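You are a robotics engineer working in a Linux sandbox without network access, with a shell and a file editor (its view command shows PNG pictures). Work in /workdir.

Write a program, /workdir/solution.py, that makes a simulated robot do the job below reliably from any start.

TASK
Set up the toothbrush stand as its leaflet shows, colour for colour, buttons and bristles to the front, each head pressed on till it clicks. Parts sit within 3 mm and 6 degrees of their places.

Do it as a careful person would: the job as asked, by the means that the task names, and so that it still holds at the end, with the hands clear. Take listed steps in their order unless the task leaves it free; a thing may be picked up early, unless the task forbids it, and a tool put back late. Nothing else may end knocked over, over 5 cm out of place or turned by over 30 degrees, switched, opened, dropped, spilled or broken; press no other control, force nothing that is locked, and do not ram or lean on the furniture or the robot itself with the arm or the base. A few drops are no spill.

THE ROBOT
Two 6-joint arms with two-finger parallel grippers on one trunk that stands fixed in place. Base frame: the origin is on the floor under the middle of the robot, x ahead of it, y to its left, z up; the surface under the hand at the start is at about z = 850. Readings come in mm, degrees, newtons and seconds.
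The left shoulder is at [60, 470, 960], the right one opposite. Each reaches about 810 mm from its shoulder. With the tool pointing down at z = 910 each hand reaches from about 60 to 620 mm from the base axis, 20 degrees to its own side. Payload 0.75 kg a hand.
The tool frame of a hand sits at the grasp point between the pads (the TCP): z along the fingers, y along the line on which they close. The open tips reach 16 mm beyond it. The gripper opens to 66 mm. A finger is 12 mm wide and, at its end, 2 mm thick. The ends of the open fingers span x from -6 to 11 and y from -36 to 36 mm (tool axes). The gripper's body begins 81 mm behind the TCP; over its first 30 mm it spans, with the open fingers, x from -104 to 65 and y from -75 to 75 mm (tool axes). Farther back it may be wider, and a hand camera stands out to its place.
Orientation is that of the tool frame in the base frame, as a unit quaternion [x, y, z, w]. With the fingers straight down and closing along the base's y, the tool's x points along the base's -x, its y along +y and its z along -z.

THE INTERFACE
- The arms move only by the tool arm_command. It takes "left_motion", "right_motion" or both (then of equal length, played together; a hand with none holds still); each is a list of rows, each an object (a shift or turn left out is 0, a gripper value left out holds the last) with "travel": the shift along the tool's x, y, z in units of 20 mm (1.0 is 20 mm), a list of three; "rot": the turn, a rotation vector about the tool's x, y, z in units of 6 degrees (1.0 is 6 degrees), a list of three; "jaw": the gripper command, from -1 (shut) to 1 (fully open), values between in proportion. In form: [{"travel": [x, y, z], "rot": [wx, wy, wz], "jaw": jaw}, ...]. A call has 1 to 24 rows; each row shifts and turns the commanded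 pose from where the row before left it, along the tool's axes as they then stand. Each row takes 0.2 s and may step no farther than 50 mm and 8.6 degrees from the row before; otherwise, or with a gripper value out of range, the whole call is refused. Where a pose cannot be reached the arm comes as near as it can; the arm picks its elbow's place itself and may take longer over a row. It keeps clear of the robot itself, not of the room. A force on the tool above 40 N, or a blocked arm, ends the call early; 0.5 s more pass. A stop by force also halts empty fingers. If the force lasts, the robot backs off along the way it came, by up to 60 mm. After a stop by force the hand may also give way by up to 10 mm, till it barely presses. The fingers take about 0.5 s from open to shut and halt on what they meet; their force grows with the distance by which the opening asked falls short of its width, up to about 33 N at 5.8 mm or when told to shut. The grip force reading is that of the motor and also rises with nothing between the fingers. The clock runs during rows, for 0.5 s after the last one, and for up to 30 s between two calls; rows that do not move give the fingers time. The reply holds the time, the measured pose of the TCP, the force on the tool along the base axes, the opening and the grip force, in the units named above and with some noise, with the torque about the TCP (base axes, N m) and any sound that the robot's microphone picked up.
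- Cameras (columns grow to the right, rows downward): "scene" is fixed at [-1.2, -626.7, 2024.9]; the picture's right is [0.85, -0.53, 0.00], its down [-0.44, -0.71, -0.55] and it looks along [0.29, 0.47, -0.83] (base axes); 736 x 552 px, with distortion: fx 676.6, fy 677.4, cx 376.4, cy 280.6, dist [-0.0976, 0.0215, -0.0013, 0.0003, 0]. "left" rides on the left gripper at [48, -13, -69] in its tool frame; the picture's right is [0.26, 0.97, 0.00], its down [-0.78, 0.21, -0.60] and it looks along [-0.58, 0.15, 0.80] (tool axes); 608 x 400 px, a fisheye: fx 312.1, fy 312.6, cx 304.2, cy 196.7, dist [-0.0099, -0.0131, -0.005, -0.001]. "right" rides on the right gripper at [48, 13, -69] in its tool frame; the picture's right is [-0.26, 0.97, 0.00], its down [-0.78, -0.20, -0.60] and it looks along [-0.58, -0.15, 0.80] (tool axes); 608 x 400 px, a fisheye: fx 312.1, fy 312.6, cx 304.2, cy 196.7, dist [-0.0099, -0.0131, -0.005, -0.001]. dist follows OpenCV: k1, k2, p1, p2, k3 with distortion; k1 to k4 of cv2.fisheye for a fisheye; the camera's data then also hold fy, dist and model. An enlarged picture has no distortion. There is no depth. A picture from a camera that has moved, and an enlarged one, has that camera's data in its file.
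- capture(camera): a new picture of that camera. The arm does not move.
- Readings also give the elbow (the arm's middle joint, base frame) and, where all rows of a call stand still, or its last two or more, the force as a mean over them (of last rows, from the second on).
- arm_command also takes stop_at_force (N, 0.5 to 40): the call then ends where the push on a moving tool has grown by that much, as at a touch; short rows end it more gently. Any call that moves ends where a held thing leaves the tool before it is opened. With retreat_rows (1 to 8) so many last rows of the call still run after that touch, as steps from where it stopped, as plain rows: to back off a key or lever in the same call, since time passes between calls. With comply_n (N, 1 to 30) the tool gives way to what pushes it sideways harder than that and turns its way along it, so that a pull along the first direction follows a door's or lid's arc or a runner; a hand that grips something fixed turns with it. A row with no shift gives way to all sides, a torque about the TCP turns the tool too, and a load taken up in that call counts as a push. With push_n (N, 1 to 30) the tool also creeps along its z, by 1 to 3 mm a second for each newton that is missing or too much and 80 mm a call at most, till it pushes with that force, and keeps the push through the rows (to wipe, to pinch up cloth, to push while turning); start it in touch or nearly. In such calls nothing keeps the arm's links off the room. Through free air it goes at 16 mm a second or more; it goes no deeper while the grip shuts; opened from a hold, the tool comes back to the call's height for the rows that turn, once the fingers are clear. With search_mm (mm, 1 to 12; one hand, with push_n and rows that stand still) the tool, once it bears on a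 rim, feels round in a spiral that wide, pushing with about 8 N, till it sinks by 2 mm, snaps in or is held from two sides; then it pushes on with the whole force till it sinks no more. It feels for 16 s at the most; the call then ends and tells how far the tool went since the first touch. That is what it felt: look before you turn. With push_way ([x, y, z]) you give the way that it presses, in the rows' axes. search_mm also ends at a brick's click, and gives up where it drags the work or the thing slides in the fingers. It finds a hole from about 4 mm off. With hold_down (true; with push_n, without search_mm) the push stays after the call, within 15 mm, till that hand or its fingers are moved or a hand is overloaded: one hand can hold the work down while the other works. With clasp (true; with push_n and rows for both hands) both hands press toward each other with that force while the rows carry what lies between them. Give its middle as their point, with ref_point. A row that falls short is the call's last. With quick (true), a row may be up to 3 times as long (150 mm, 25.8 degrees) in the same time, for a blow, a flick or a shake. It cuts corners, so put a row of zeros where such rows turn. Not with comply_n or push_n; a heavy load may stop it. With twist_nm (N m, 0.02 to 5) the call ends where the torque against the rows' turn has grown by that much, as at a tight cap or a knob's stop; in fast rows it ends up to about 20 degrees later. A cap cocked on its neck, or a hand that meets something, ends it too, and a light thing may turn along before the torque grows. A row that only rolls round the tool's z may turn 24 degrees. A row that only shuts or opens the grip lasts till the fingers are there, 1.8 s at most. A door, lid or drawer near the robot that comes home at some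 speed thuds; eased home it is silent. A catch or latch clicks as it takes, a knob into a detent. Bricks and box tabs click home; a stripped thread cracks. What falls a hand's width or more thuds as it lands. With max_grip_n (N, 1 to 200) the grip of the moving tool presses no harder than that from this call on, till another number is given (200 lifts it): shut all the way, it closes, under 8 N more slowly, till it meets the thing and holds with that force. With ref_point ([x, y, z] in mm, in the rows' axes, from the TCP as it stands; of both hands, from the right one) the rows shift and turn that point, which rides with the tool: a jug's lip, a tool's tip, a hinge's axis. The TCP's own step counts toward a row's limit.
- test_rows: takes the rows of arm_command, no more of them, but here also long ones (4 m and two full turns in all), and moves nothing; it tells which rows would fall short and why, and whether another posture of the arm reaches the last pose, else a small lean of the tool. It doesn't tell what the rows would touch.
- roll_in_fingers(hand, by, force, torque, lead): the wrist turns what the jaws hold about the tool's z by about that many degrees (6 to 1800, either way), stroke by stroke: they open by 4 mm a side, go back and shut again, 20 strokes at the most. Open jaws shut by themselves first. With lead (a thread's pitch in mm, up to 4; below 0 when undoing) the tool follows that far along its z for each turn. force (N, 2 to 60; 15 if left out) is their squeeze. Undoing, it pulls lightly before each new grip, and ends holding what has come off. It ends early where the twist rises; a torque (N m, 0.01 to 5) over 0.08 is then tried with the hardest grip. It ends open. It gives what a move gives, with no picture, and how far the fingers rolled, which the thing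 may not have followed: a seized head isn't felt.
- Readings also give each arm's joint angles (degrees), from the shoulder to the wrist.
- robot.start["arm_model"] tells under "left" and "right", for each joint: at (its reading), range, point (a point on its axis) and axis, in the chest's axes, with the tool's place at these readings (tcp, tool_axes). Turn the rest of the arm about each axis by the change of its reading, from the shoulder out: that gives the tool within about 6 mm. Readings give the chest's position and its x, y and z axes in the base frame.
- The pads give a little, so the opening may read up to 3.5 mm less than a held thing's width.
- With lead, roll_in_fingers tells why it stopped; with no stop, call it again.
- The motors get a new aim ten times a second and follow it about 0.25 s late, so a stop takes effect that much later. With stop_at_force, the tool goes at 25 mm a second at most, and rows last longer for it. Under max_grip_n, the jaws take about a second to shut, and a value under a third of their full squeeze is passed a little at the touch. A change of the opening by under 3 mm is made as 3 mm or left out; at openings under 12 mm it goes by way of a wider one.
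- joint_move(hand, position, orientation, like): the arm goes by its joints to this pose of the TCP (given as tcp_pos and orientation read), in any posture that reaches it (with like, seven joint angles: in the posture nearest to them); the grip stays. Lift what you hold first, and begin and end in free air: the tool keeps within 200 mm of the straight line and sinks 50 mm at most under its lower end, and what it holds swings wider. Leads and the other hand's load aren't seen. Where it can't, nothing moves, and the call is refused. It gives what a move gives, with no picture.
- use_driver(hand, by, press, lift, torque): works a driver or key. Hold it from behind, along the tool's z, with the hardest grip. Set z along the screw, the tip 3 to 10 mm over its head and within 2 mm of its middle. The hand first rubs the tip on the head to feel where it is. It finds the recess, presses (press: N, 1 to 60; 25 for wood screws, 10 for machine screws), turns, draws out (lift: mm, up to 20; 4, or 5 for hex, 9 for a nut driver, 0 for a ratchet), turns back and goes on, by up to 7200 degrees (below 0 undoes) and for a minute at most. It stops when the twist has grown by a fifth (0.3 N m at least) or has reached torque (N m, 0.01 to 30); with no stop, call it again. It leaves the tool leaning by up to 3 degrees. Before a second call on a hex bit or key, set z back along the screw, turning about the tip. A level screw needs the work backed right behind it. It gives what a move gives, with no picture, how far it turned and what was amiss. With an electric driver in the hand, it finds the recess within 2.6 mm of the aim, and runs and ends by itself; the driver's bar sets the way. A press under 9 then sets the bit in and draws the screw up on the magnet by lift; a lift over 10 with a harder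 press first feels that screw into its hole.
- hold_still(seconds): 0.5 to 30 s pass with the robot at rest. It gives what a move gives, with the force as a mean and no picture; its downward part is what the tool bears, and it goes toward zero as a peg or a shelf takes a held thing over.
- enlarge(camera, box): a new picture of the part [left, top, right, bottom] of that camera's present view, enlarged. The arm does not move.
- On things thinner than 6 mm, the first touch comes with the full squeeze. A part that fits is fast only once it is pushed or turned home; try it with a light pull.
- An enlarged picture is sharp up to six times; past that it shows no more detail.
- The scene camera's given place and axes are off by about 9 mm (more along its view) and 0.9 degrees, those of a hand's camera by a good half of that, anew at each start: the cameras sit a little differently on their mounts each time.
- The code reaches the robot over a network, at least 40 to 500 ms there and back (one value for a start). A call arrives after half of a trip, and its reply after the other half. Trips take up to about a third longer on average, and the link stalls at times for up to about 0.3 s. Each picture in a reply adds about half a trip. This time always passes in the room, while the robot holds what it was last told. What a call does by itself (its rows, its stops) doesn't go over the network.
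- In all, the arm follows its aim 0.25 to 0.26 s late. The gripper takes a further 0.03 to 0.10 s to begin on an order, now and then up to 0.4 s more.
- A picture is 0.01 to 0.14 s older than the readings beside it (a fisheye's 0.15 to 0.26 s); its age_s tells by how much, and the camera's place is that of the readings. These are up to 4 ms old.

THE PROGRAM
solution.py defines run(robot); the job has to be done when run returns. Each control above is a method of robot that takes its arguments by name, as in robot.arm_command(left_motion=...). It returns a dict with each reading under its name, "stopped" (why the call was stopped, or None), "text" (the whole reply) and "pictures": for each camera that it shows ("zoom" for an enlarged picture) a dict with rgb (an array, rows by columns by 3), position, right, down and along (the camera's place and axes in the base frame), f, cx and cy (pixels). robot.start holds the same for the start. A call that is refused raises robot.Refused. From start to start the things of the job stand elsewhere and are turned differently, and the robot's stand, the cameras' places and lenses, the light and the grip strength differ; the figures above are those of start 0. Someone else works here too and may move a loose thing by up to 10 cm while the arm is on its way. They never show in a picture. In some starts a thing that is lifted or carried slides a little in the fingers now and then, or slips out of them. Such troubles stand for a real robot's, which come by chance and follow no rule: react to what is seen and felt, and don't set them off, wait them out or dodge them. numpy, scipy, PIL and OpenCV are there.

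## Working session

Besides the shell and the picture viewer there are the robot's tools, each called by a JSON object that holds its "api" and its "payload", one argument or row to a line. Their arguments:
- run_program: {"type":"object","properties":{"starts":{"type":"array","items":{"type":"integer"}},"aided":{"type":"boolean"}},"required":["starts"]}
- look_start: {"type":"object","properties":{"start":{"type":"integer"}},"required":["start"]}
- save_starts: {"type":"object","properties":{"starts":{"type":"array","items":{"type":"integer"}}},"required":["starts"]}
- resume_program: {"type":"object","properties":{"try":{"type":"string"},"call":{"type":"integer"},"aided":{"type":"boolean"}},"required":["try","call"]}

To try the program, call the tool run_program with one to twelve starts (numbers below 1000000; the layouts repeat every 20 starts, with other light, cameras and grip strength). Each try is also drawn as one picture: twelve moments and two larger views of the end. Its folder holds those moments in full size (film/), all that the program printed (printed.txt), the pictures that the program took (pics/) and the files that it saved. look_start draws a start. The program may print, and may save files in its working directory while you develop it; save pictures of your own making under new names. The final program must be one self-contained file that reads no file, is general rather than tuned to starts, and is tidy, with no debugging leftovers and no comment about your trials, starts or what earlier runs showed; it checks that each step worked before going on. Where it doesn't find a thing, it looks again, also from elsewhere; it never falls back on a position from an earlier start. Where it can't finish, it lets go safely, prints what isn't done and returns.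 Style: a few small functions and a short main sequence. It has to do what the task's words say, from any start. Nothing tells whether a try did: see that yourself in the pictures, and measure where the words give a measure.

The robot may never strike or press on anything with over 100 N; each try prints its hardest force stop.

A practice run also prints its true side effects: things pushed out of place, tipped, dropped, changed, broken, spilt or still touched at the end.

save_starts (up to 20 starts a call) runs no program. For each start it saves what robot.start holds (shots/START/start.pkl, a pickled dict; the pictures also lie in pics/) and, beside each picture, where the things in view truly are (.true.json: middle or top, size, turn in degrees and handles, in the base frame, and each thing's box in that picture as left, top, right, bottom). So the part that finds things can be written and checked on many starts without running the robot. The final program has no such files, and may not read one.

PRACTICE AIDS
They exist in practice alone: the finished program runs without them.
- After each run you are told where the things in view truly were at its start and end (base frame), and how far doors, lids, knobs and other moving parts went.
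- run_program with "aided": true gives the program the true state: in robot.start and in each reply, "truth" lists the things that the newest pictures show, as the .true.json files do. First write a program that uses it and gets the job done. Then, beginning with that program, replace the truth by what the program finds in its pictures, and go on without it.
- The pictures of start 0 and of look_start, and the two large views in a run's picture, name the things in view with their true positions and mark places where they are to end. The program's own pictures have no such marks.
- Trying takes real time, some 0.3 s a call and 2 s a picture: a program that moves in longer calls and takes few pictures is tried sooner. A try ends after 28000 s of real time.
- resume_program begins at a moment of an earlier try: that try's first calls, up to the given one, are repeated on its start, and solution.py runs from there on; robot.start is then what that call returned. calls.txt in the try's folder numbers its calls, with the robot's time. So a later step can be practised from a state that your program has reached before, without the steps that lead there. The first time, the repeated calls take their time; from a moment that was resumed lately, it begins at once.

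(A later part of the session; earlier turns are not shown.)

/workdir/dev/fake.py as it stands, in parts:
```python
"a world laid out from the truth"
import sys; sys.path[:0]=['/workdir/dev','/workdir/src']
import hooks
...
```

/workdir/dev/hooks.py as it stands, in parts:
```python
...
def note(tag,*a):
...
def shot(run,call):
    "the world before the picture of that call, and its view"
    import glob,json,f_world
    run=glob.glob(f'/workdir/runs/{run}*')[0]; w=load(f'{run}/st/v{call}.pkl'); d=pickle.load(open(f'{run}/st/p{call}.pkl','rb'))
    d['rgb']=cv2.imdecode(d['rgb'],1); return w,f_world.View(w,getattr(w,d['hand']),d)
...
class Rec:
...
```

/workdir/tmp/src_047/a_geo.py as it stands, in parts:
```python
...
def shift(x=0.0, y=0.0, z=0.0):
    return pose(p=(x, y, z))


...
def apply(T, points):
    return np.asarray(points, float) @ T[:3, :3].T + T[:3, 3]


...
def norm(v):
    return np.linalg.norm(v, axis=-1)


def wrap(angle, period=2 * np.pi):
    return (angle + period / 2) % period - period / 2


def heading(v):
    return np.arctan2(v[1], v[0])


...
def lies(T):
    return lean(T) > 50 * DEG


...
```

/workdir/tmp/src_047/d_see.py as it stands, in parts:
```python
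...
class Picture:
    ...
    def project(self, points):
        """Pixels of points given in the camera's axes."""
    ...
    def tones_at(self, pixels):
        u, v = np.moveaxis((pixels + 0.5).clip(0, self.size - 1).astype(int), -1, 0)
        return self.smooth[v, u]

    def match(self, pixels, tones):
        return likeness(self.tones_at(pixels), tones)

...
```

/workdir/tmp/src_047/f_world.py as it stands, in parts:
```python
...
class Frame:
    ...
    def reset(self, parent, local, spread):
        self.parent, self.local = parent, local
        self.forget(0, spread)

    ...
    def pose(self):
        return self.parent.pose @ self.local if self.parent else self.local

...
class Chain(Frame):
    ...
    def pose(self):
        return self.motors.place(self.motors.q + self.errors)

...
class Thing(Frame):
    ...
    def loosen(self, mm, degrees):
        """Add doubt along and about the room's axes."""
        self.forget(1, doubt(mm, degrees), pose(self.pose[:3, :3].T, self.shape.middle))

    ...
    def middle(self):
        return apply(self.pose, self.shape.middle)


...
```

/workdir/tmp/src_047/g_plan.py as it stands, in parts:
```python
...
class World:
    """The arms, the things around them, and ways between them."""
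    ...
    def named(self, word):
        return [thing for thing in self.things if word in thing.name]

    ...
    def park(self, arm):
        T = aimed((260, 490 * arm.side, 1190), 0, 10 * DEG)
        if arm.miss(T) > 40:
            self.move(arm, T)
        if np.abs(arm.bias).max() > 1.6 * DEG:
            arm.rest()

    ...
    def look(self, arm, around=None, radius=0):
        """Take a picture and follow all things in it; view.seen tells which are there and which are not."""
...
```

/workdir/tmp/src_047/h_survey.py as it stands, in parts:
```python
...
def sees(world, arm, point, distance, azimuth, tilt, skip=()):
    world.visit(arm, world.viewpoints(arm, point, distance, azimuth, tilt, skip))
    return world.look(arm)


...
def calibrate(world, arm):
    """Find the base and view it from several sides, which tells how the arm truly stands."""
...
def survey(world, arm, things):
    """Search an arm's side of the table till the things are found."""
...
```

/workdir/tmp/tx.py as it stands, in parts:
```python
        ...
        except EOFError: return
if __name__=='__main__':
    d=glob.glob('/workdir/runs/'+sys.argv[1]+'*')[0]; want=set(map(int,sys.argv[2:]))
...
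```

View /workdir/tmp/m.png

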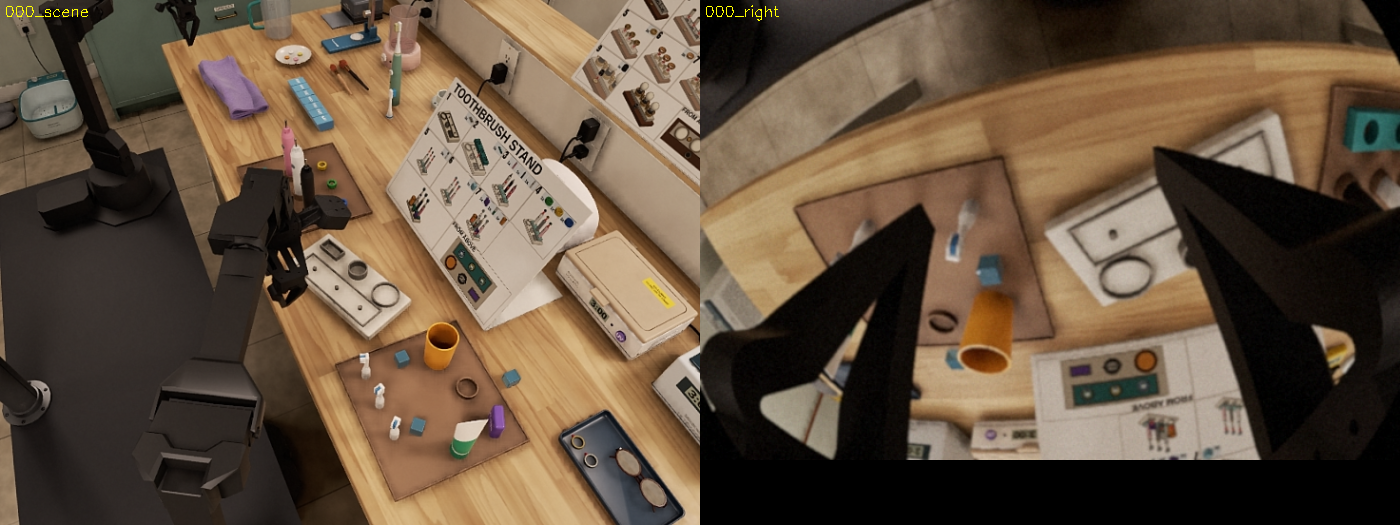

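```bash
cd /workdir; sed -n 1105,1137p runs/048_start117/log.txt | cut -c1-200; ls runs/048_start117/pics | awk -F_ '$1>1078 && $1<1125' | grep png
```

```text
[1080] MARK cover cpu 126
[1082]   go [ 263.  490. 1191.] miss [ 2.5 -0.6 -1.8] dq [-0.34  0.62 -0.09  0.11  0.04  0.18] F [-1.  1. -2.] w 36.3 
[1084]   go [ 508. -328.  981.] miss [-1.3 -1.7  1.2] dq [-0.07 -0.23 -0.08  0.24  0.7  -0.36] F [ 0. -1.  0.] w 34.5 
[1085] view 304 r tube .84/.83/s.3/z1 cup .98/.50/s.2/z1 flos .99/.76/s1.0/z1 cove .85/.69/s1.0/z0
[1085] plan cover right 0.5 (((0, 17, 35, 9, 180), (1, 17, 35, 9, 180)), 0)
[1088]   go [ 606. -356.  909.] miss [-2.6  0.   2.4] dq [-0.1  -0.91  1.34  0.41 -0.47 -0.7 ] F [2. 0. 2.] w 34.5 
[1089] view 305 r base .80/.76/s.1/z1 cup .91/.86/s.3/z1 flos .87/.55/s.3/z1 cove .57/.90/s1.0/z4
[1090]   go [ 602. -341.  892.] miss [-1.8 -0.5  1.2] dq [-0.12 -0.64  1.07  0.36 -0.47 -0.19] F [ 2. -0.  2.] w 34.5 
[1091] view 306 r base .86/.64/s.1/z1 cup 1.00/.50/s.2/z1 flos 1.00/.50/s.2/z0 cove .55/.91/s1.0/z1
[1092]   go [ 602. -328.  874.] miss [-2.8 -1.  -0.5] dq [-0.2  -0.19  0.58  0.3   0.32 -0.26] F [-3. -1.  2.] w 34.5 
[1093]   go [ 602. -328.  874.] miss [-1.3  0.6 -0.7] dq [ 0.03 -0.17  0.52  0.18 -0.22  0.28] F [-4. -0.  0.] w 34.5 
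[1094]   go [ 602. -328.  874.] miss [-0.   0.6 -0.7] dq [ 0.01 -0.15  0.51  0.31 -0.56 -0.57] F [-0.  1.  1.] w 34.5 
[1095] grip 24.1 20.6
[1096]   go [ 601. -328.  908.] miss [-1.  -0.2 -4.3] dq [-0.01  0.55 -0.2  -0.08  0.38  0.26] F [-1.  0. -3.] w 24.1 
[1097]   spy cover [602, -328, 891] y8 t91 d31
[1097] slid cover 0.32 0.75 0.84 [  5.5  -2.1   0.7   0.6 -17.8  -0.9]
[1097] view 307 r base .73/.73/s.2/z0 cup .77/.93/s.4/z0 cove .32/.83/s1.0/z1
[1097] held [  4.8  -1.8   0.6   0.1 -18.4  -0.7]
[1098]   go [ 370.  -87. 1142.] miss [ 0.1  2.2 -2.4] dq [ 0.32  0.26  0.12 -0.1  -0.53  0.18] F [-3. -4. -3.] w 24.1 
[1100]   go [ 255.  -18. 1206.] miss [ 3.5  1.6 -3.6] dq [ 0.42 -0.2   0.97 -0.01 -0.31 -0.1 ] F [ 1. -7.  4.] w 36.3 
[1101]   spy cover [373, -79, 1128] y-98 t90 d61
[1101] slid cover 0.69 0.67 0.99 [-1.6  0.4  0.2 -0.6  4.2  2.6]
[1101] view 308 r whitH 1.00/.50/s.1/z1 head .71/.91/s.1/z1 head .91/.71/s.4/z1 head .99/.85/s.1/z1 cove .69/.90/s.8/z1 cove .93/.82/s.7/z2 blueR .77/.53/s.4/z1
[1102] view 309 l whitH .94/.83/s.2/z0 blacH .97/.50/s.2/z1 head .77/.94/s.5/z2 head .74/.84/s1.0/z2 head .92/.96/s.5/z1 cove .94/.86/s1.0/z0 cove .39/.63/s.7/z1 cove .97/.87/s1.0/z2 blueR .89/.48/s.7
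[1103]   go [ 373.  -86. 1132.] miss [-0.2  1.5  2.1] dq [ 0.1   0.14 -0.45  0.14  0.17 -0.12] F [-1.  0.  2.] w 24.1 
[1107] lower [-1.6  0.7 15.1  9. ] [-1.8  0.8  9.7  8. ] [-0.9 -1.1  6.9  9. ]
[1108]   spy cover [379, -80, 1110] y-98 t90 d19
[1108] slid cover 0.73 0.74 0.99 [-0.6 -0.3  0.3 -0.3  2.5  1.4]
[1108] view 310 r whitH .78/.51/s.2/z1 blacH .95/.50/s.0/z1 head .51/.93/s.1/z1 head .81/.80/s.7/z2 head .80/.90/s.1/z1 cove .73/.91/s.8/z3 cove .92/.90/s.4/z0 blueR .91/.59/s.3/z1 yellR .75/.70/s.3/z
[1109] view 311 l head .75/.69/s.7/z4 cove .37/.70/s.7/z5
[1109] rel [ 2.1  0.6 27.7  0.1  1.3 -0.6]
[1120] lower [-0.5  1.5  2.2  3. ] [0.1 1.4 2.3 6. ] [0.5 1.3 2.4 8. ] [ 1.   1.   2.2 10. ]
[1120] down [-1.6  0.  23.9  0.2  2.3 -0.9] [1.1 1.9 7. ]
1092_zoom.png
1093_zoom.png
1096_right.png
1097_left.png
1102_zoom.png
1103_zoom.png
1111_zoom.png
1112_zoom.png
1115_right.png
1116_left.png
1124_zoom.png
```

```bash
cd /workdir; export OMP_NUM_THREADS=1 OPENBLAS_NUM_THREADS=1; cat > tmp/crop.py <<'E'
import sys,pickle,cv2,numpy as np
sys.path[:0]=['/workdir/dev']
import hooks
from f_world import *
def crop(run,call,name='cover',which=None,size=420,r=1.8):
    w,v=hooks.shot(run,call)
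    ts=[t for t in w.things if name in t.name and (not t.placed)]
    t=min(ts,key=lambda t:norm(t.middle-v.pose[:3,3])) if which is None else w.named(name)[which]
    at=apply(inv(v.pose),t.middle); u=v.picture.project(at); h=v.picture.focal[0]*t.shape.radius/norm(at)*r
    M=np.array([[size/2/h,0,size/2-u[0]*size/2/h],[0,size/2/h,size/2-u[1]*size/2/h]])
    im=cv2.warpAffine(np.ascontiguousarray(v.picture.rgb[...,::-1]),M,(size,size),flags=cv2.INTER_CUBIC)
    cv2.putText(im,f'{run} {call} {v.arm.hand}',(5,15),0,.5,(0,255,255))
    return im
def sheet(ims,cols,path='/workdir/tmp/m.png'):
    while len(ims)%cols: ims.append(0*ims[0])
    cv2.imwrite(path,np.vstack([np.hstack(ims[i:i+cols]) for i in range(0,len(ims),cols)]))
if __name__=='__main__':
    sheet([crop(sys.argv[1],int(c),size=340) for c in sys.argv[2:]],4)
E
ls runs/048_start117/st | grep '^p' | sed 's/p//;s/.pkl//' | sort -n | awk '$1>1080 && $1<1160' | tr '\n' ' '; python tmp/crop.py 048_start117 1085 1089 1091 1097 1101 1102 1108 1109 1122 1131 1139 1153
```

```text
1085 1089 1091 1097 1101 1102 1108 1109 1121 1122 1125 1126 1130 1131 1142 1143 1146 1147 1151 1152 1159 Traceback (most recent call last):
  File "/workdir/tmp/crop.py", line 18, in <module>
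    sheet([crop(sys.argv[1],int(c),size=340) for c in sys.argv[2:]],4)
           ~~~~^^^^^^^^^^^^^^^^^^^^^^^^^^^^^
  File "/workdir/tmp/crop.py", line 6, in crop
    w,v=hooks.shot(run,call)
        ~~~~~~~~~~^^^^^^^^^^
  File "/workdir/dev/hooks.py", line 73, in shot
    run=glob.glob(f'/workdir/runs/{run}*')[0]; w=load(f'{run}/st/v{call}.pkl'); d=pickle.load(open(f'{run}/st/p{call}.pkl','rb'))
                                                 ~~~~^^^^^^^^^^^^^^^^^^^^^^^^^
  File "/workdir/dev/hooks.py", line 66, in load
    w=Loader(open(path,'rb')).load()
             ~~~~^^^^^^^^^^^
FileNotFoundError: [Errno 2] No such file or directory: '/workdir/runs/048_start117/st/v1139.pkl'
```

View /workdir/tmp/m.png

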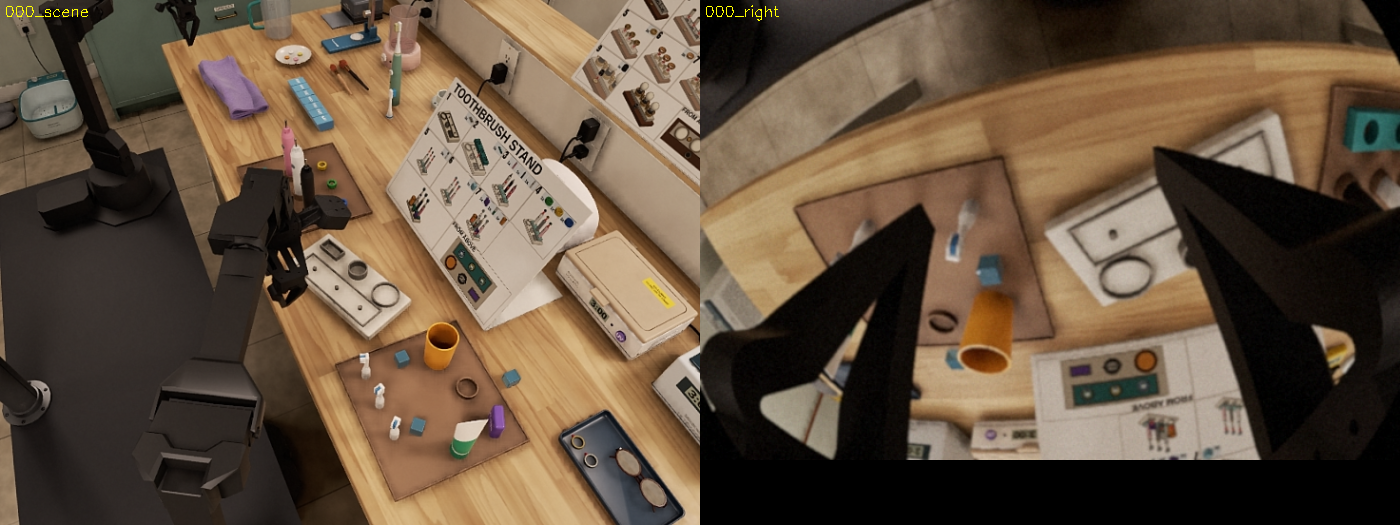

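```bash
cd /workdir; export OMP_NUM_THREADS=1 OPENBLAS_NUM_THREADS=1; python tmp/crop.py 048_start117 1085 1089 1091 1097 1101 1102 1108 1109 1122 1131 1143 1152
```

```text
(no output)
```

View /workdir/tmp/m.png

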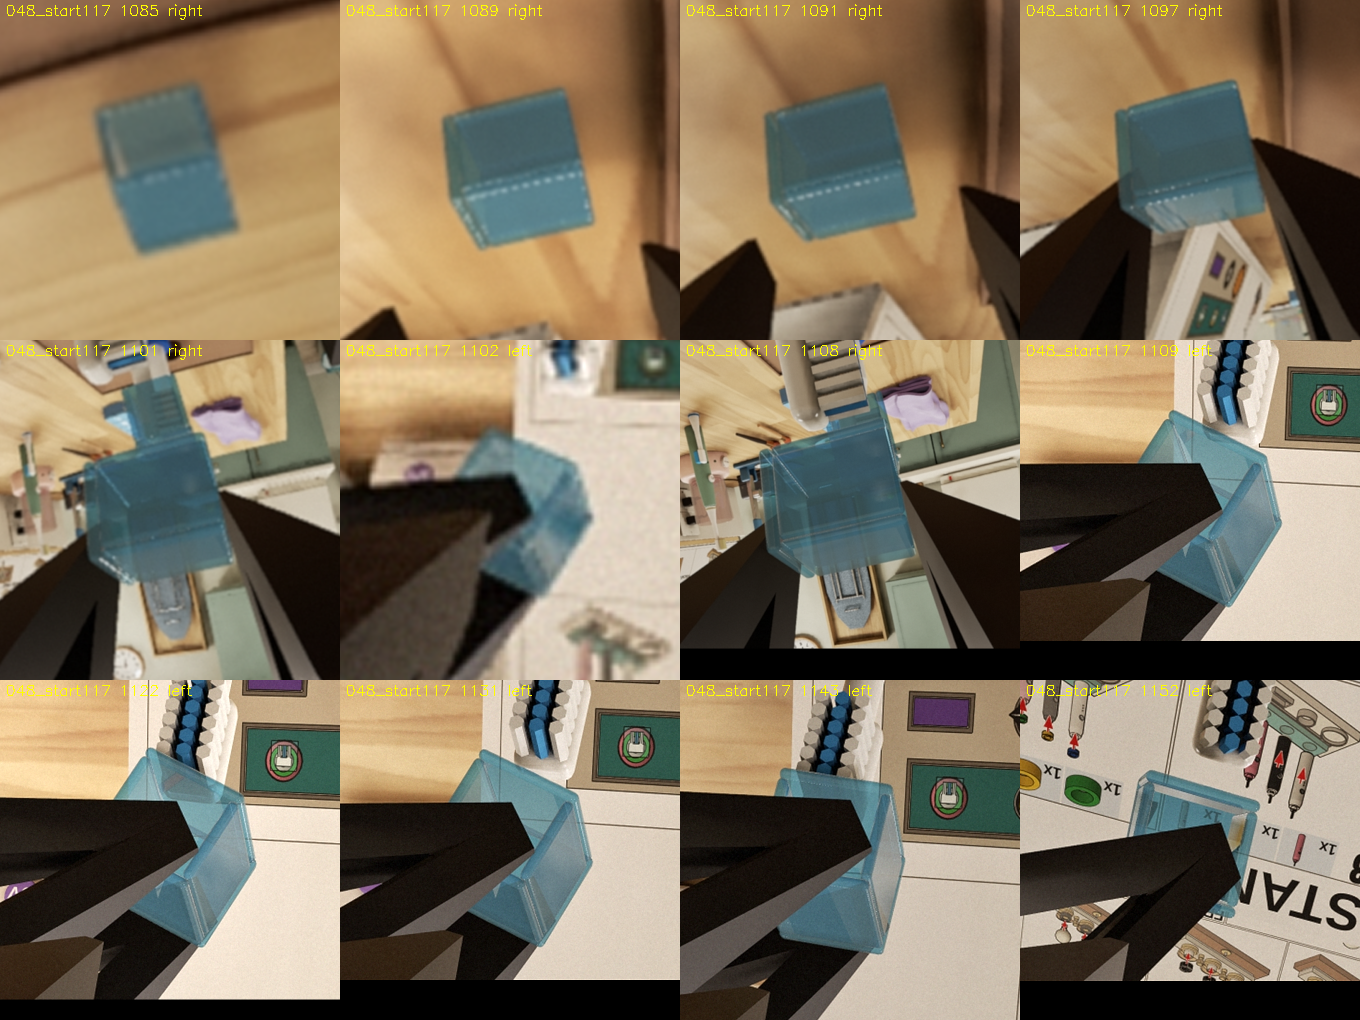

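```bash
cd /workdir; cat dev/stub.py; cat src/a_geo.py; cat dev/ed.py
```

```text
import os; os.environ['OMP_NUM_THREADS']=os.environ['OPENBLAS_NUM_THREADS']='1'
import sys; sys.path[:0]=['/workdir/dev','/workdir/src']
import hooks,traceback,k_main
RESUME=None
def run(robot):
    try: k_main.run(hooks.restore(robot,RESUME) if RESUME else hooks.Rec(robot))
    except Exception as e:
        note('FAIL',traceback.format_exc()); print('FAIL',repr(e))
import contextlib
import functools
import itertools

import cv2
import numpy as np
from scipy.linalg import block_diag
from scipy.spatial import ConvexHull
from scipy.spatial.transform import Rotation

DEG = np.pi / 180
UP = np.array([0.0, 0.0, 1.0])
TABLE, TRAY = 850.0, 855.0


# ---------------------------------------------------------------- poses

def rot(vector):
    return cv2.Rodrigues(np.asarray(vector, float))[0]


def ry(a):
    c, s = np.cos(a), np.sin(a)
    return np.array([[c, 0, s], [0, 1, 0], [-s, 0, c]])


def rz(a):
    c, s = np.cos(a), np.sin(a)
    return np.array([[c, -s, 0], [s, c, 0], [0, 0, 1]])


def rotvec(T):
    return Rotation.from_matrix(T[:3, :3]).as_rotvec()


def pose(R=np.eye(3), p=(0, 0, 0)):
    T = np.eye(4)
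    T[:3, :3], T[:3, 3] = R, p
    return T


def shift(x=0.0, y=0.0, z=0.0):
    return pose(p=(x, y, z))


def inv(T):
    return pose(T[:3, :3].T, -T[:3, :3].T @ T[:3, 3])


def apply(T, points):
    return np.asarray(points, float) @ T[:3, :3].T + T[:3, 3]


def nudged(T, d):
    """T shifted by d[:3] and turned by d[3:], both in its own axes."""
    return T @ pose(rot(d[3:]), d[:3])


def offset(A, B):
    """The nudge that takes A to B."""
    D = inv(A) @ B
    return np.r_[D[:3, 3], rotvec(D)]


def adjoint(T):
    """The matrix that restates a nudge of the frame T in the axes that T is given in."""
    R = T[:3, :3]
    return np.block([[R, np.cross(T[:3, 3], R.T).T], [np.zeros((3, 3)), R]])


def doubt(mm, degrees):
    return np.r_[np.broadcast_to(mm, 3), np.broadcast_to(degrees, 3) * DEG]


def root(cov):
    values, vectors = np.linalg.eigh(cov)
    return vectors * np.sqrt(values.clip(1e-14))


def norm(v):
    return np.linalg.norm(v, axis=-1)


def wrap(angle, period=2 * np.pi):
    return (angle + period / 2) % period - period / 2


def heading(v):
    return np.arctan2(v[1], v[0])


def lean(T):
    return np.arccos(np.clip(T[2, 2], -1, 1))


def lies(T):
    return lean(T) > 50 * DEG


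def settled(T):
    """The pose set quite upright, unless it lies on its side."""
    return T if lies(T) else pose(rz(heading(T[:, 0])), T[:3, 3])

def sub(path,old,new,n=1):
    path='/workdir/'+path; s=open(path).read(); assert s.count(old)>=1,(path,old); open(path,'w').write(s.replace(old,new) if n==0 else s.replace(old,new,n))
def between(path,a,b,new):
    path='/workdir/'+path; s=open(path).read(); i=s.index(a); j=s.index(b,i) if b else len(s); open(path,'w').write(s[:i]+new+s[j:])
import glob
A,B,C,D,E,F,G,H,I,J,K=[f[9:] for f in sorted(glob.glob('/workdir/src/[a-z]_*.py'))][:11]
```

```bash
cd /workdir; cat > solution.py <<'E'
import os; os.environ['OMP_NUM_THREADS']=os.environ['OPENBLAS_NUM_THREADS']='1'
import sys; sys.path[:0]=['/workdir/dev','/workdir/src']
import hooks,traceback
from k_main import *
def run(robot):
    robot=hooks.Rec(robot)
    world=World(robot); arm=world.right
    world.park(world.left); calibrate(world,arm)
    on_the_left = [thing for thing in world.things if thing.name.endswith(("bar", "handle", "ring"))]
    survey(world,arm,[t for t in world.things if t not in on_the_left])
    world.fixtures.append((LEAFLET, shift(575, 0, TABLE)))
    covers=sorted(world.named('cover'),key=lambda t:-t.middle[0])
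    for c,views in ((covers[0],[(0,40),(45,45),(-45,45),(90,45),(-90,45),(135,35),(-135,35),(180,25),(0,0)]),(covers[1],[(0,45),(45,45)])):
        for az,tilt in views:
            try:
                v=sees(world,arm,c.middle,150,az*DEG,tilt*DEG,[c])
                world.look(arm,c.middle,22)
                note('at',az,tilt,apply(inv(pose(p=c.middle)),v.pose[:3,3]))
            except Stuck as e: note('stuck',e)
E
```

```text
(no output)
```

{"api": "run_program", "payload": {
  "starts": [17,37],
  "aided": true
}}

```text
start 17: the program ran to its end; ended at 146 s after 57 calls; force stops 0; side effects: none; picture: runs/049_start17/film.png
truly, at the start (base frame, mm): toothbrush stand base middle [425.0, -14.0, 869.0], turned 109.0 degrees; brush holder bar middle [361.0, 277.0, 864.0], turned -93.0 degrees; white toothbrush handle middle [434.0, 263.0, 937.0], turned -68.0 degrees; blue ring middle [506.0, 191.0, 865.0], turned -93.0 degrees; bristle cover middle [444.0, -212.0, 867.0], turned -92.0 degrees; black toothbrush handle middle [431.0, 195.0, 937.0], turned -123.0 degrees; yellow ring middle [514.0, 327.0, 865.0], turned -93.0 degrees; bristle cover middle [409.0, -336.0, 867.0], turned 45.0 degrees; pink toothbrush handle middle [438.0, 331.0, 937.0], turned -83.0 degrees; green ring middle [510.0, 259.0, 865.0], turned -93.0 degrees; bristle cover middle [606.0, -327.0, 860.0], turned 178.0 degrees; rinse cup middle [507.0, -233.0, 895.0], turned -42.0 degrees; mint toothpaste tube middle [455.0, -397.0, 917.0], turned -17.0 degrees; purple floss box middle [528.0, -388.0, 879.0], turned 61.0 degrees; sonic brush head middle [372.0, -209.0, 893.0], turned -112.0 degrees; sonic brush head middle [370.0, -270.0, 893.0],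 turned -77.0 degrees
truly, at the end (base frame, mm): toothbrush stand base middle [425.0, -14.0, 869.0], turned 109.0 degrees; brush holder bar middle [361.0, 277.0, 864.0], turned -93.0 degrees; white toothbrush handle middle [434.0, 263.0, 937.0], turned -68.0 degrees; blue ring middle [506.0, 191.0, 865.0], turned -93.0 degrees; bristle cover middle [444.0, -212.0, 867.0], turned -92.0 degrees; black toothbrush handle middle [431.0, 195.0, 937.0], turned -123.0 degrees; yellow ring middle [514.0, 327.0, 865.0], turned -93.0 degrees; bristle cover middle [409.0, -336.0, 867.0], turned 45.0 degrees; pink toothbrush handle middle [438.0, 331.0, 937.0], turned -83.0 degrees; green ring middle [510.0, 259.0, 865.0], turned -93.0 degrees; bristle cover middle [606.0, -327.0, 860.0], turned 178.0 degrees; rinse cup middle [507.0, -233.0, 895.0], turned -42.0 degrees; mint toothpaste tube middle [455.0, -397.0, 917.0], turned -17.0 degrees; purple floss box middle [528.0, -388.0, 879.0], turned 61.0 degrees; sonic brush head middle [372.0, -209.0, 893.0], turned -112.0 degrees; sonic brush head middle [370.0, -270.0, 893.0], turned -77.0 degrees

start 37: the program ran to its end; ended at 135 s after 57 calls; force stops 0; side effects: none; picture: runs/049_start37/film.png
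truly, at the start (base frame, mm): toothbrush stand base middle [425.0, -15.0, 869.0], turned 109.0 degrees; brush holder bar middle [361.0, 277.0, 864.0], turned -93.0 degrees; white toothbrush handle middle [434.0, 263.0, 937.0], turned -68.0 degrees; blue ring middle [506.0, 191.0, 865.0], turned -93.0 degrees; bristle cover middle [444.0, -212.0, 867.0], turned -92.0 degrees; black toothbrush handle middle [431.0, 195.0, 937.0], turned -123.0 degrees; yellow ring middle [514.0, 327.0, 865.0], turned -93.0 degrees; bristle cover middle [408.0, -336.0, 867.0], turned 45.0 degrees; pink toothbrush handle middle [438.0, 331.0, 937.0], turned -83.0 degrees; green ring middle [510.0, 259.0, 865.0], turned -93.0 degrees; bristle cover middle [606.0, -327.0, 860.0], turned 178.0 degrees; rinse cup middle [507.0, -233.0, 895.0], turned -42.0 degrees; mint toothpaste tube middle [455.0, -397.0, 917.0], turned -17.0 degrees; purple floss box middle [528.0, -388.0, 879.0], turned 61.0 degrees; sonic brush head middle [372.0, -209.0, 893.0], turned -112.0 degrees; sonic brush head middle [370.0, -270.0, 893.0], turned -77.0 degrees
truly, at the end (base frame, mm): toothbrush stand base middle [425.0, -15.0, 869.0], turned 109.0 degrees; brush holder bar middle [361.0, 277.0, 864.0], turned -93.0 degrees; white toothbrush handle middle [434.0, 263.0, 937.0], turned -68.0 degrees; blue ring middle [506.0, 191.0, 865.0], turned -93.0 degrees; bristle cover middle [444.0, -212.0, 867.0], turned -92.0 degrees; black toothbrush handle middle [431.0, 195.0, 937.0], turned -123.0 degrees; yellow ring middle [514.0, 327.0, 865.0], turned -93.0 degrees; bristle cover middle [408.0, -336.0, 867.0], turned 45.0 degrees; pink toothbrush handle middle [438.0, 331.0, 937.0], turned -83.0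 degrees; green ring middle [510.0, 259.0, 865.0], turned -93.0 degrees; bristle cover middle [606.0, -327.0, 860.0], turned 178.0 degrees; rinse cup middle [507.0, -233.0, 895.0], turned -42.0 degrees; mint toothpaste tube middle [455.0, -397.0, 917.0], turned -17.0 degrees; purple floss box middle [528.0, -388.0, 879.0], turned 61.0 degrees; sonic brush head middle [372.0, -209.0, 893.0], turned -112.0 degrees; sonic brush head middle [370.0, -270.0, 893.0], turned -77.0 degrees
```

```bash
cd /workdir; export OMP_NUM_THREADS=1 OPENBLAS_NUM_THREADS=1; grep " at " runs/049_start17/log.txt; cat > tmp/z1.py <<'E'
import sys,re; sys.path[:0]=['/workdir/tmp']
from crop import *
run=sys.argv[1]; ims=[]
for l in open(f'/workdir/runs/{run}/log.txt'):
    m=re.match(r'\[(\d+)\] at (.*)',l)
    if m:
        w,v=hooks.shot(run,int(m[1])); im=cv2.resize(np.ascontiguousarray(v.picture.rgb[...,::-1])[::-1,::-1],(400,400),interpolation=cv2.INTER_AREA); cv2.putText(im,m[1]+' '+m[2],(5,15),0,.5,(0,0,0)); ims.append(im)
print(v.picture.rgb.shape)
sheet(ims,4)
E
python tmp/z1.py 049_start17
```

```text
[14] at 0 40 [-112.4    5.   108. ]
[18] at 45 45 [-84.8 -77.3  96.8]
[22] at -45 45 [-98.9 103.7 119.9]
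[27] at 90 45 [  -6.4 -129.7   73.4]
[32] at -90 45 [-98.  103.1 118.8]
[37] at 135 35 [  -5.3 -114.8   96.2]
[42] at -135 35 [ 27.2  14.3 143.4]
[45] at 180 25 [ 45.5  21.1 142.6]
[49] at 0 0 [-39.1   4.5 143.2]
[53] at 0 45 [-98.2   4.1 111.4]
[57] at 45 45 [ -75.1 -121.8  119.7]
(608, 608, 3)
```

View /workdir/tmp/m.png

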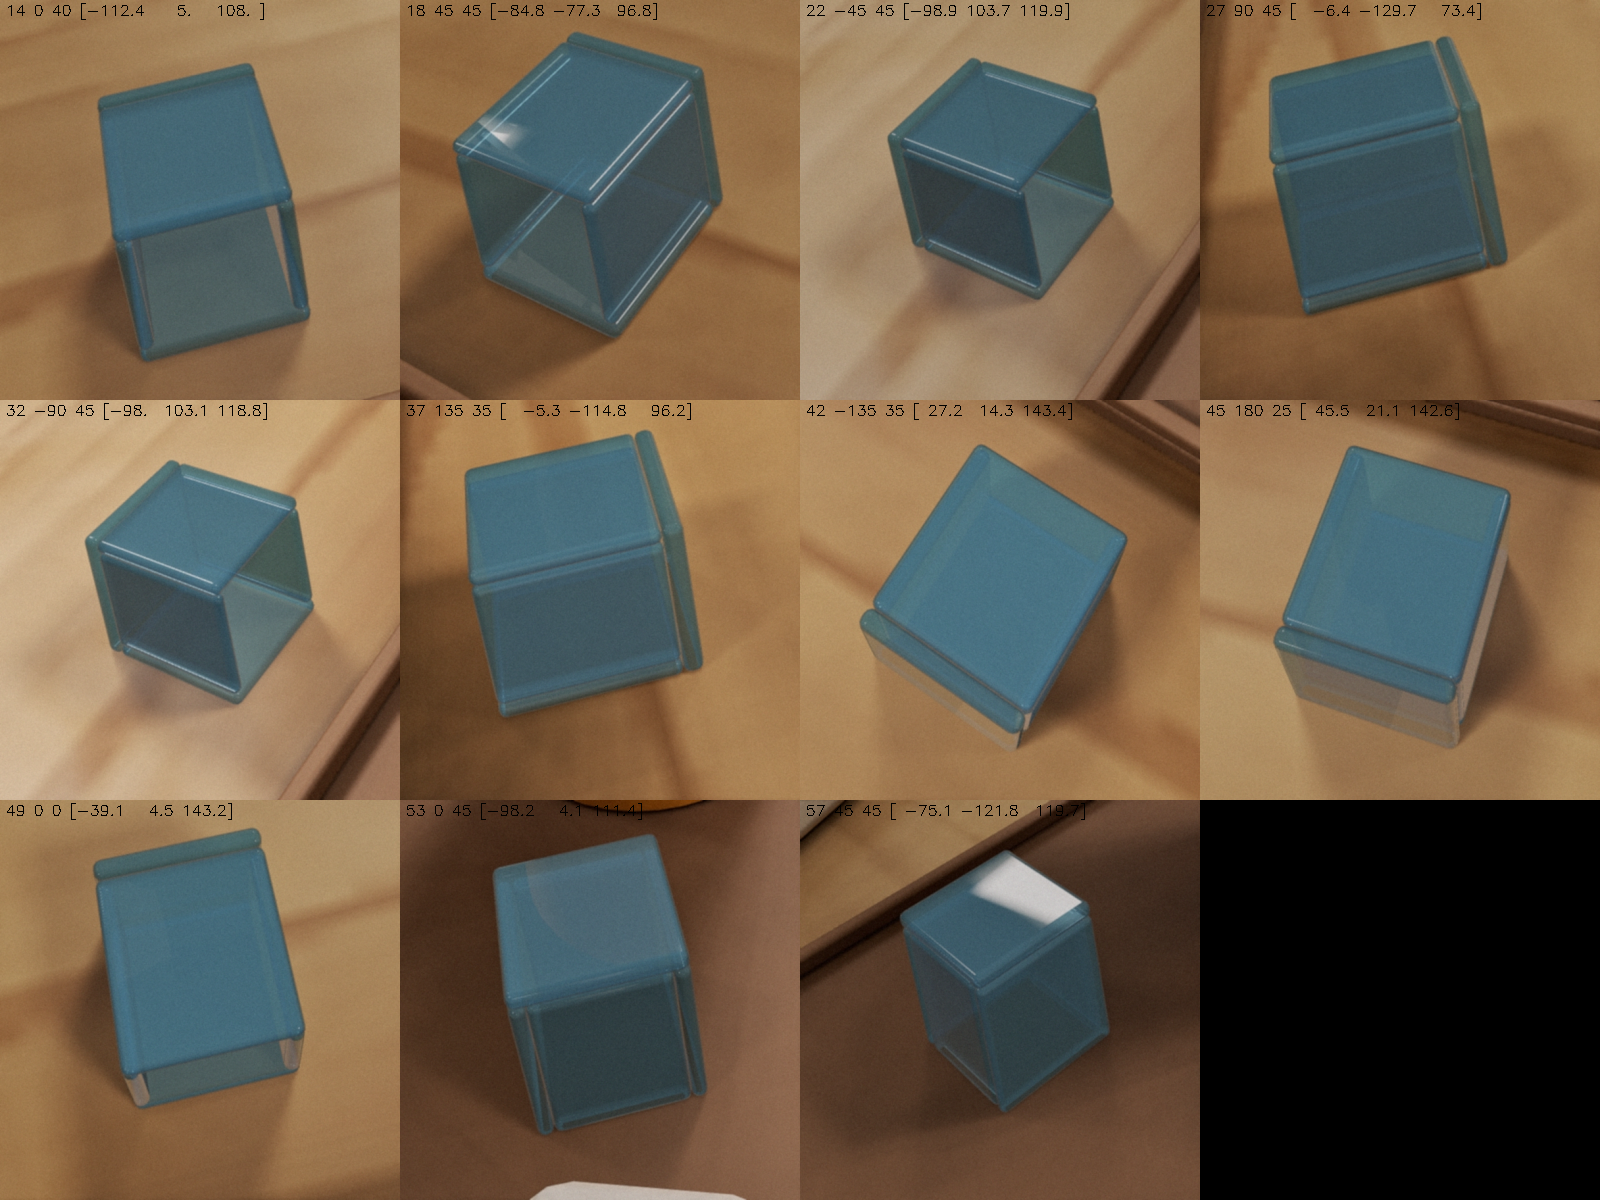

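```bash
cd /workdir; export OMP_NUM_THREADS=1 OPENBLAS_NUM_THREADS=1; cat > tmp/z2.py <<'E'
import sys,re,time; sys.path[:0]=['/workdir/tmp']
from crop import *
np.set_printoptions(precision=2,suppress=True,linewidth=200)
WAYS=[np.eye(3),ry(np.pi)]+[rz(k*np.pi/2)@ry(np.pi/2) for k in (0,2,1,3)]
MOUTH=np.array([(x,y,0) for x in np.linspace(-7,7,7) for y in np.linspace(-7,7,7)])
def test(w,v,t):
    mid=t.middle; yaw=wrap(heading(t.pose[:,0] if not lies(t.pose) else t.pose[:,2]),np.pi/2); out=[]
    for R in WAYS:
        T=pose(rz(yaw)@R,mid)@shift(*-COVER.middle); t.reset(None,T,np.zeros(6)); t.loosen(2,(0.3,0.3,4))
        f,_=v.fit(t)
        tone=v.picture.tones_at(v.picture.project(apply(f.T,MOUTH)))
        rest=v.picture.tones_at(v.picture.project(apply(f.T,MOUTH+(0,0,23.7))))
        eye=apply(inv(f.T),[0,0,0]); c=eye[2]/norm(eye)
        out.append((f.edges,*np.median(tone,0),c))
    return np.array(out).T
if __name__=='__main__':
  for run in sys.argv[1:]:
    for l in open(f'/workdir/runs/{run}/log.txt'):
        m=re.match(r'\[(\d+)\] at (.*)',l)
        if m:
            w,v=hooks.shot(run,int(m[1])); t=min(w.named('cover'),key=lambda t:norm(v.picture.project(apply(inv(v.pose),t.middle))-304))
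            o=test(w,v,t); print(m[1],m[2]); print('  edges',o[0],'rg',o[2],'by',o[3],'cos',o[4])
E
python tmp/z2.py 049_start17 049_start37
```

```text
14 0 40 [-112.4    5.   108. ]
  edges [0.63 0.75 0.95 0.95 0.39 0.39] rg [-0.13 -0.27 -0.13 -0.26 -0.27  0.2 ] by [ 0.07  0.22  0.07  0.22  0.22 -0.37] cos [ 0.73 -0.66 -0.68  0.75  0.08  0.08]
18 45 45 [-84.8 -77.3  96.8]
  edges [0.14 0.3  0.79 0.8  0.2  0.31] rg [-0.13 -0.25 -0.12 -0.24 -0.11 -0.18] by [0.1  0.21 0.06 0.19 0.08 0.12] cos [ 0.68 -0.59 -0.49  0.6  -0.48  0.59]
22 -45 45 [-98.9 103.7 119.9]
  edges [0.5  0.51 0.73 0.69 0.62 0.61] rg [-0.13 -0.26 -0.14 -0.24 -0.25 -0.11] by [0.1  0.2  0.06 0.19 0.21 0.08] cos [ 0.67 -0.59 -0.49  0.59  0.59 -0.5 ]
27 90 45 [  -6.4 -129.7   73.4]
  edges [0.37 0.5  0.76 0.73 0.61 0.62] rg [-0.19 -0.27 -0.17 -0.16 -0.2  -0.26] by [0.16 0.22 0.07 0.05 0.16 0.21] cos [ 0.53 -0.42  0.1   0.05 -0.86  0.89]
32 -90 45 [-98.  103.1 118.8]
  edges [0.48 0.47 0.72 0.69 0.36 0.61] rg [-0.13 -0.26 -0.14 -0.25 -0.26 -0.11] by [0.1  0.21 0.06 0.21 0.21 0.07] cos [ 0.67 -0.59 -0.49  0.59  0.58 -0.49]
37 135 35 [  -5.3 -114.8   96.2]
  edges [0.41 0.37 0.46 0.58 0.38 0.34] rg [-0.19 -0.28 -0.17 -0.09 -0.19 -0.29] by [0.15 0.23 0.09 0.02 0.15 0.23] cos [ 0.68 -0.59  0.1   0.06 -0.74  0.8 ]
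42 -135 35 [ 27.2  14.3 143.4]
  edges [0.47 0.46 0.85 0.84 0.45 0.54] rg [-0.3  -0.3  -0.26 -0.2   0.18 -0.04] by [ 0.25  0.24  0.18  0.15 -0.36  0.03] cos [ 0.98 -0.97  0.24 -0.09  0.2  -0.04]
45 180 25 [ 45.5  21.1 142.6]
  edges [0.53 0.41 0.63 0.73 0.45 0.45] rg [-0.3  -0.28 -0.26  0.1  -0.28  0.22] by [ 0.25  0.22  0.18 -0.16  0.22 -0.33] cos [ 0.95 -0.93  0.36 -0.22  0.22 -0.07]
49 0 0 [-39.1   4.5 143.2]
  edges [0.93 0.93 0.9  0.91 0.56 0.55] rg [-0.3  -0.28 -0.13 -0.27  0.17 -0.27] by [ 0.24  0.24  0.06  0.21 -0.35  0.23] cos [ 0.97 -0.96 -0.2   0.35  0.11  0.05]
53 0 45 [-98.2   4.1 111.4]
  edges [0.93 0.93 0.82 0.82 0.45 0.13] rg [-0.16 -0.2  -0.16 -0.2   0.26 -0.25] by [ 0.11  0.18  0.11  0.18 -0.34  0.21] cos [ 0.78 -0.71 -0.62  0.71  0.09  0.07]
57 45 45 [ -75.1 -121.8  119.7]
  edges [0.79 0.8  0.46 0.27 0.62 0.56] rg [-0.16 -0.24 -0.05 -0.19 -0.18 -0.25] by [0.11 0.21 0.06 0.16 0.13 0.22] cos [ 0.67 -0.6  -0.32  0.3  -0.68  0.73]
14 0 40 [-113.1    3.4  114.3]
  edges [0.65 0.63 0.96 0.97 0.42 0.59] rg [-0.17 -0.31 -0.17 -0.31 -0.31  0.16] by [ 0.09  0.24  0.08  0.24  0.25 -0.36] cos [ 0.74 -0.67 -0.67  0.74  0.06  0.08]
18 45 45 [-85.8 -81.7 101.2]
  edges [0.61 0.62 0.63 0.63 0.23 0.18] rg [-0.16 -0.29 -0.16 -0.28 -0.14 -0.23] by [0.1  0.22 0.07 0.21 0.1  0.18] cos [ 0.69 -0.6  -0.48  0.59 -0.48  0.59]
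22 -45 45 [-100.6  104.   125.2]
  edges [0.62 0.63 0.74 0.72 0.59 0.57] rg [-0.18 -0.31 -0.18 -0.3  -0.31 -0.16] by [0.15 0.24 0.08 0.22 0.24 0.12] cos [ 0.69 -0.61 -0.5   0.59  0.56 -0.48]
27 90 45 [  -2.6 -131.9   81. ]
  edges [0.05 0.47 0.35 0.27 0.12 0.15] rg [-0.24 -0.31 -0.21 -0.13 -0.24 -0.32] by [ 0.18  0.24  0.07 -0.    0.18  0.24] cos [ 0.57 -0.47  0.09  0.06 -0.83  0.87]
32 -90 45 [-102.8  103.8  124.9]
  edges [0.64 0.65 0.68 0.66 0.34 0.55] rg [-0.19 -0.31 -0.18 -0.3  -0.3  -0.16] by [0.15 0.24 0.09 0.22 0.23 0.1 ] cos [ 0.68 -0.61 -0.51  0.6   0.51 -0.47]
37 135 35 [  -1.8 -117.9  101.6]
  edges [0.47 0.56 0.74 0.75 0.54 0.16] rg [-0.23 -0.32 -0.21 -0.17 -0.23 -0.31] by [0.17 0.24 0.14 0.03 0.17 0.24] cos [ 0.7  -0.61  0.09  0.08 -0.72  0.79]
42 -135 35 [ 21.1  14.  148.9]
  edges [0.85 0.85 0.83 0.84 0.67 0.68] rg [-0.34 -0.34 -0.3  -0.11  0.15 -0.08] by [ 0.27  0.27  0.2   0.01 -0.36  0.04] cos [ 0.99 -0.98  0.2  -0.05  0.19 -0.03]
45 180 25 [ 23.2  11.3 150.3]
  edges [0.82 0.83 0.93 0.93 0.6  0.67] rg [-0.34 -0.34 -0.3  -0.2  -0.34  0.03] by [ 0.27  0.27  0.2   0.12  0.27 -0.12] cos [ 0.99 -0.98  0.21 -0.06  0.15 -0.01]
50 0 0 [-62.7 -11.6 139.8]
  edges [0.9  0.9  0.94 0.94 0.6  0.53] rg [-0.33 -0.31 -0.17 -0.31 -0.09  0.2 ] by [ 0.26  0.25  0.07  0.23  0.06 -0.38] cos [ 0.92 -0.9  -0.35  0.47 -0.03  0.18]
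54 0 45 [-98.9   1.9 120. ]
  edges [0.95 0.94 0.85 0.88 0.45 0.46] rg [-0.2  -0.25 -0.19 -0.25  0.22 -0.26] by [ 0.12  0.21  0.12  0.21 -0.33  0.19] cos [ 0.8  -0.74 -0.59  0.68  0.08  0.07]
57 45 45 [-98.1   2.8 121.6]
  edges [0.94 0.94 0.87 0.84 0.46 0.14] rg [-0.19 -0.26 -0.19 -0.25  0.21 -0.3 ] by [ 0.12  0.21  0.12  0.21 -0.33  0.24] cos [ 0.81 -0.74 -0.58  0.67  0.09  0.07]
```

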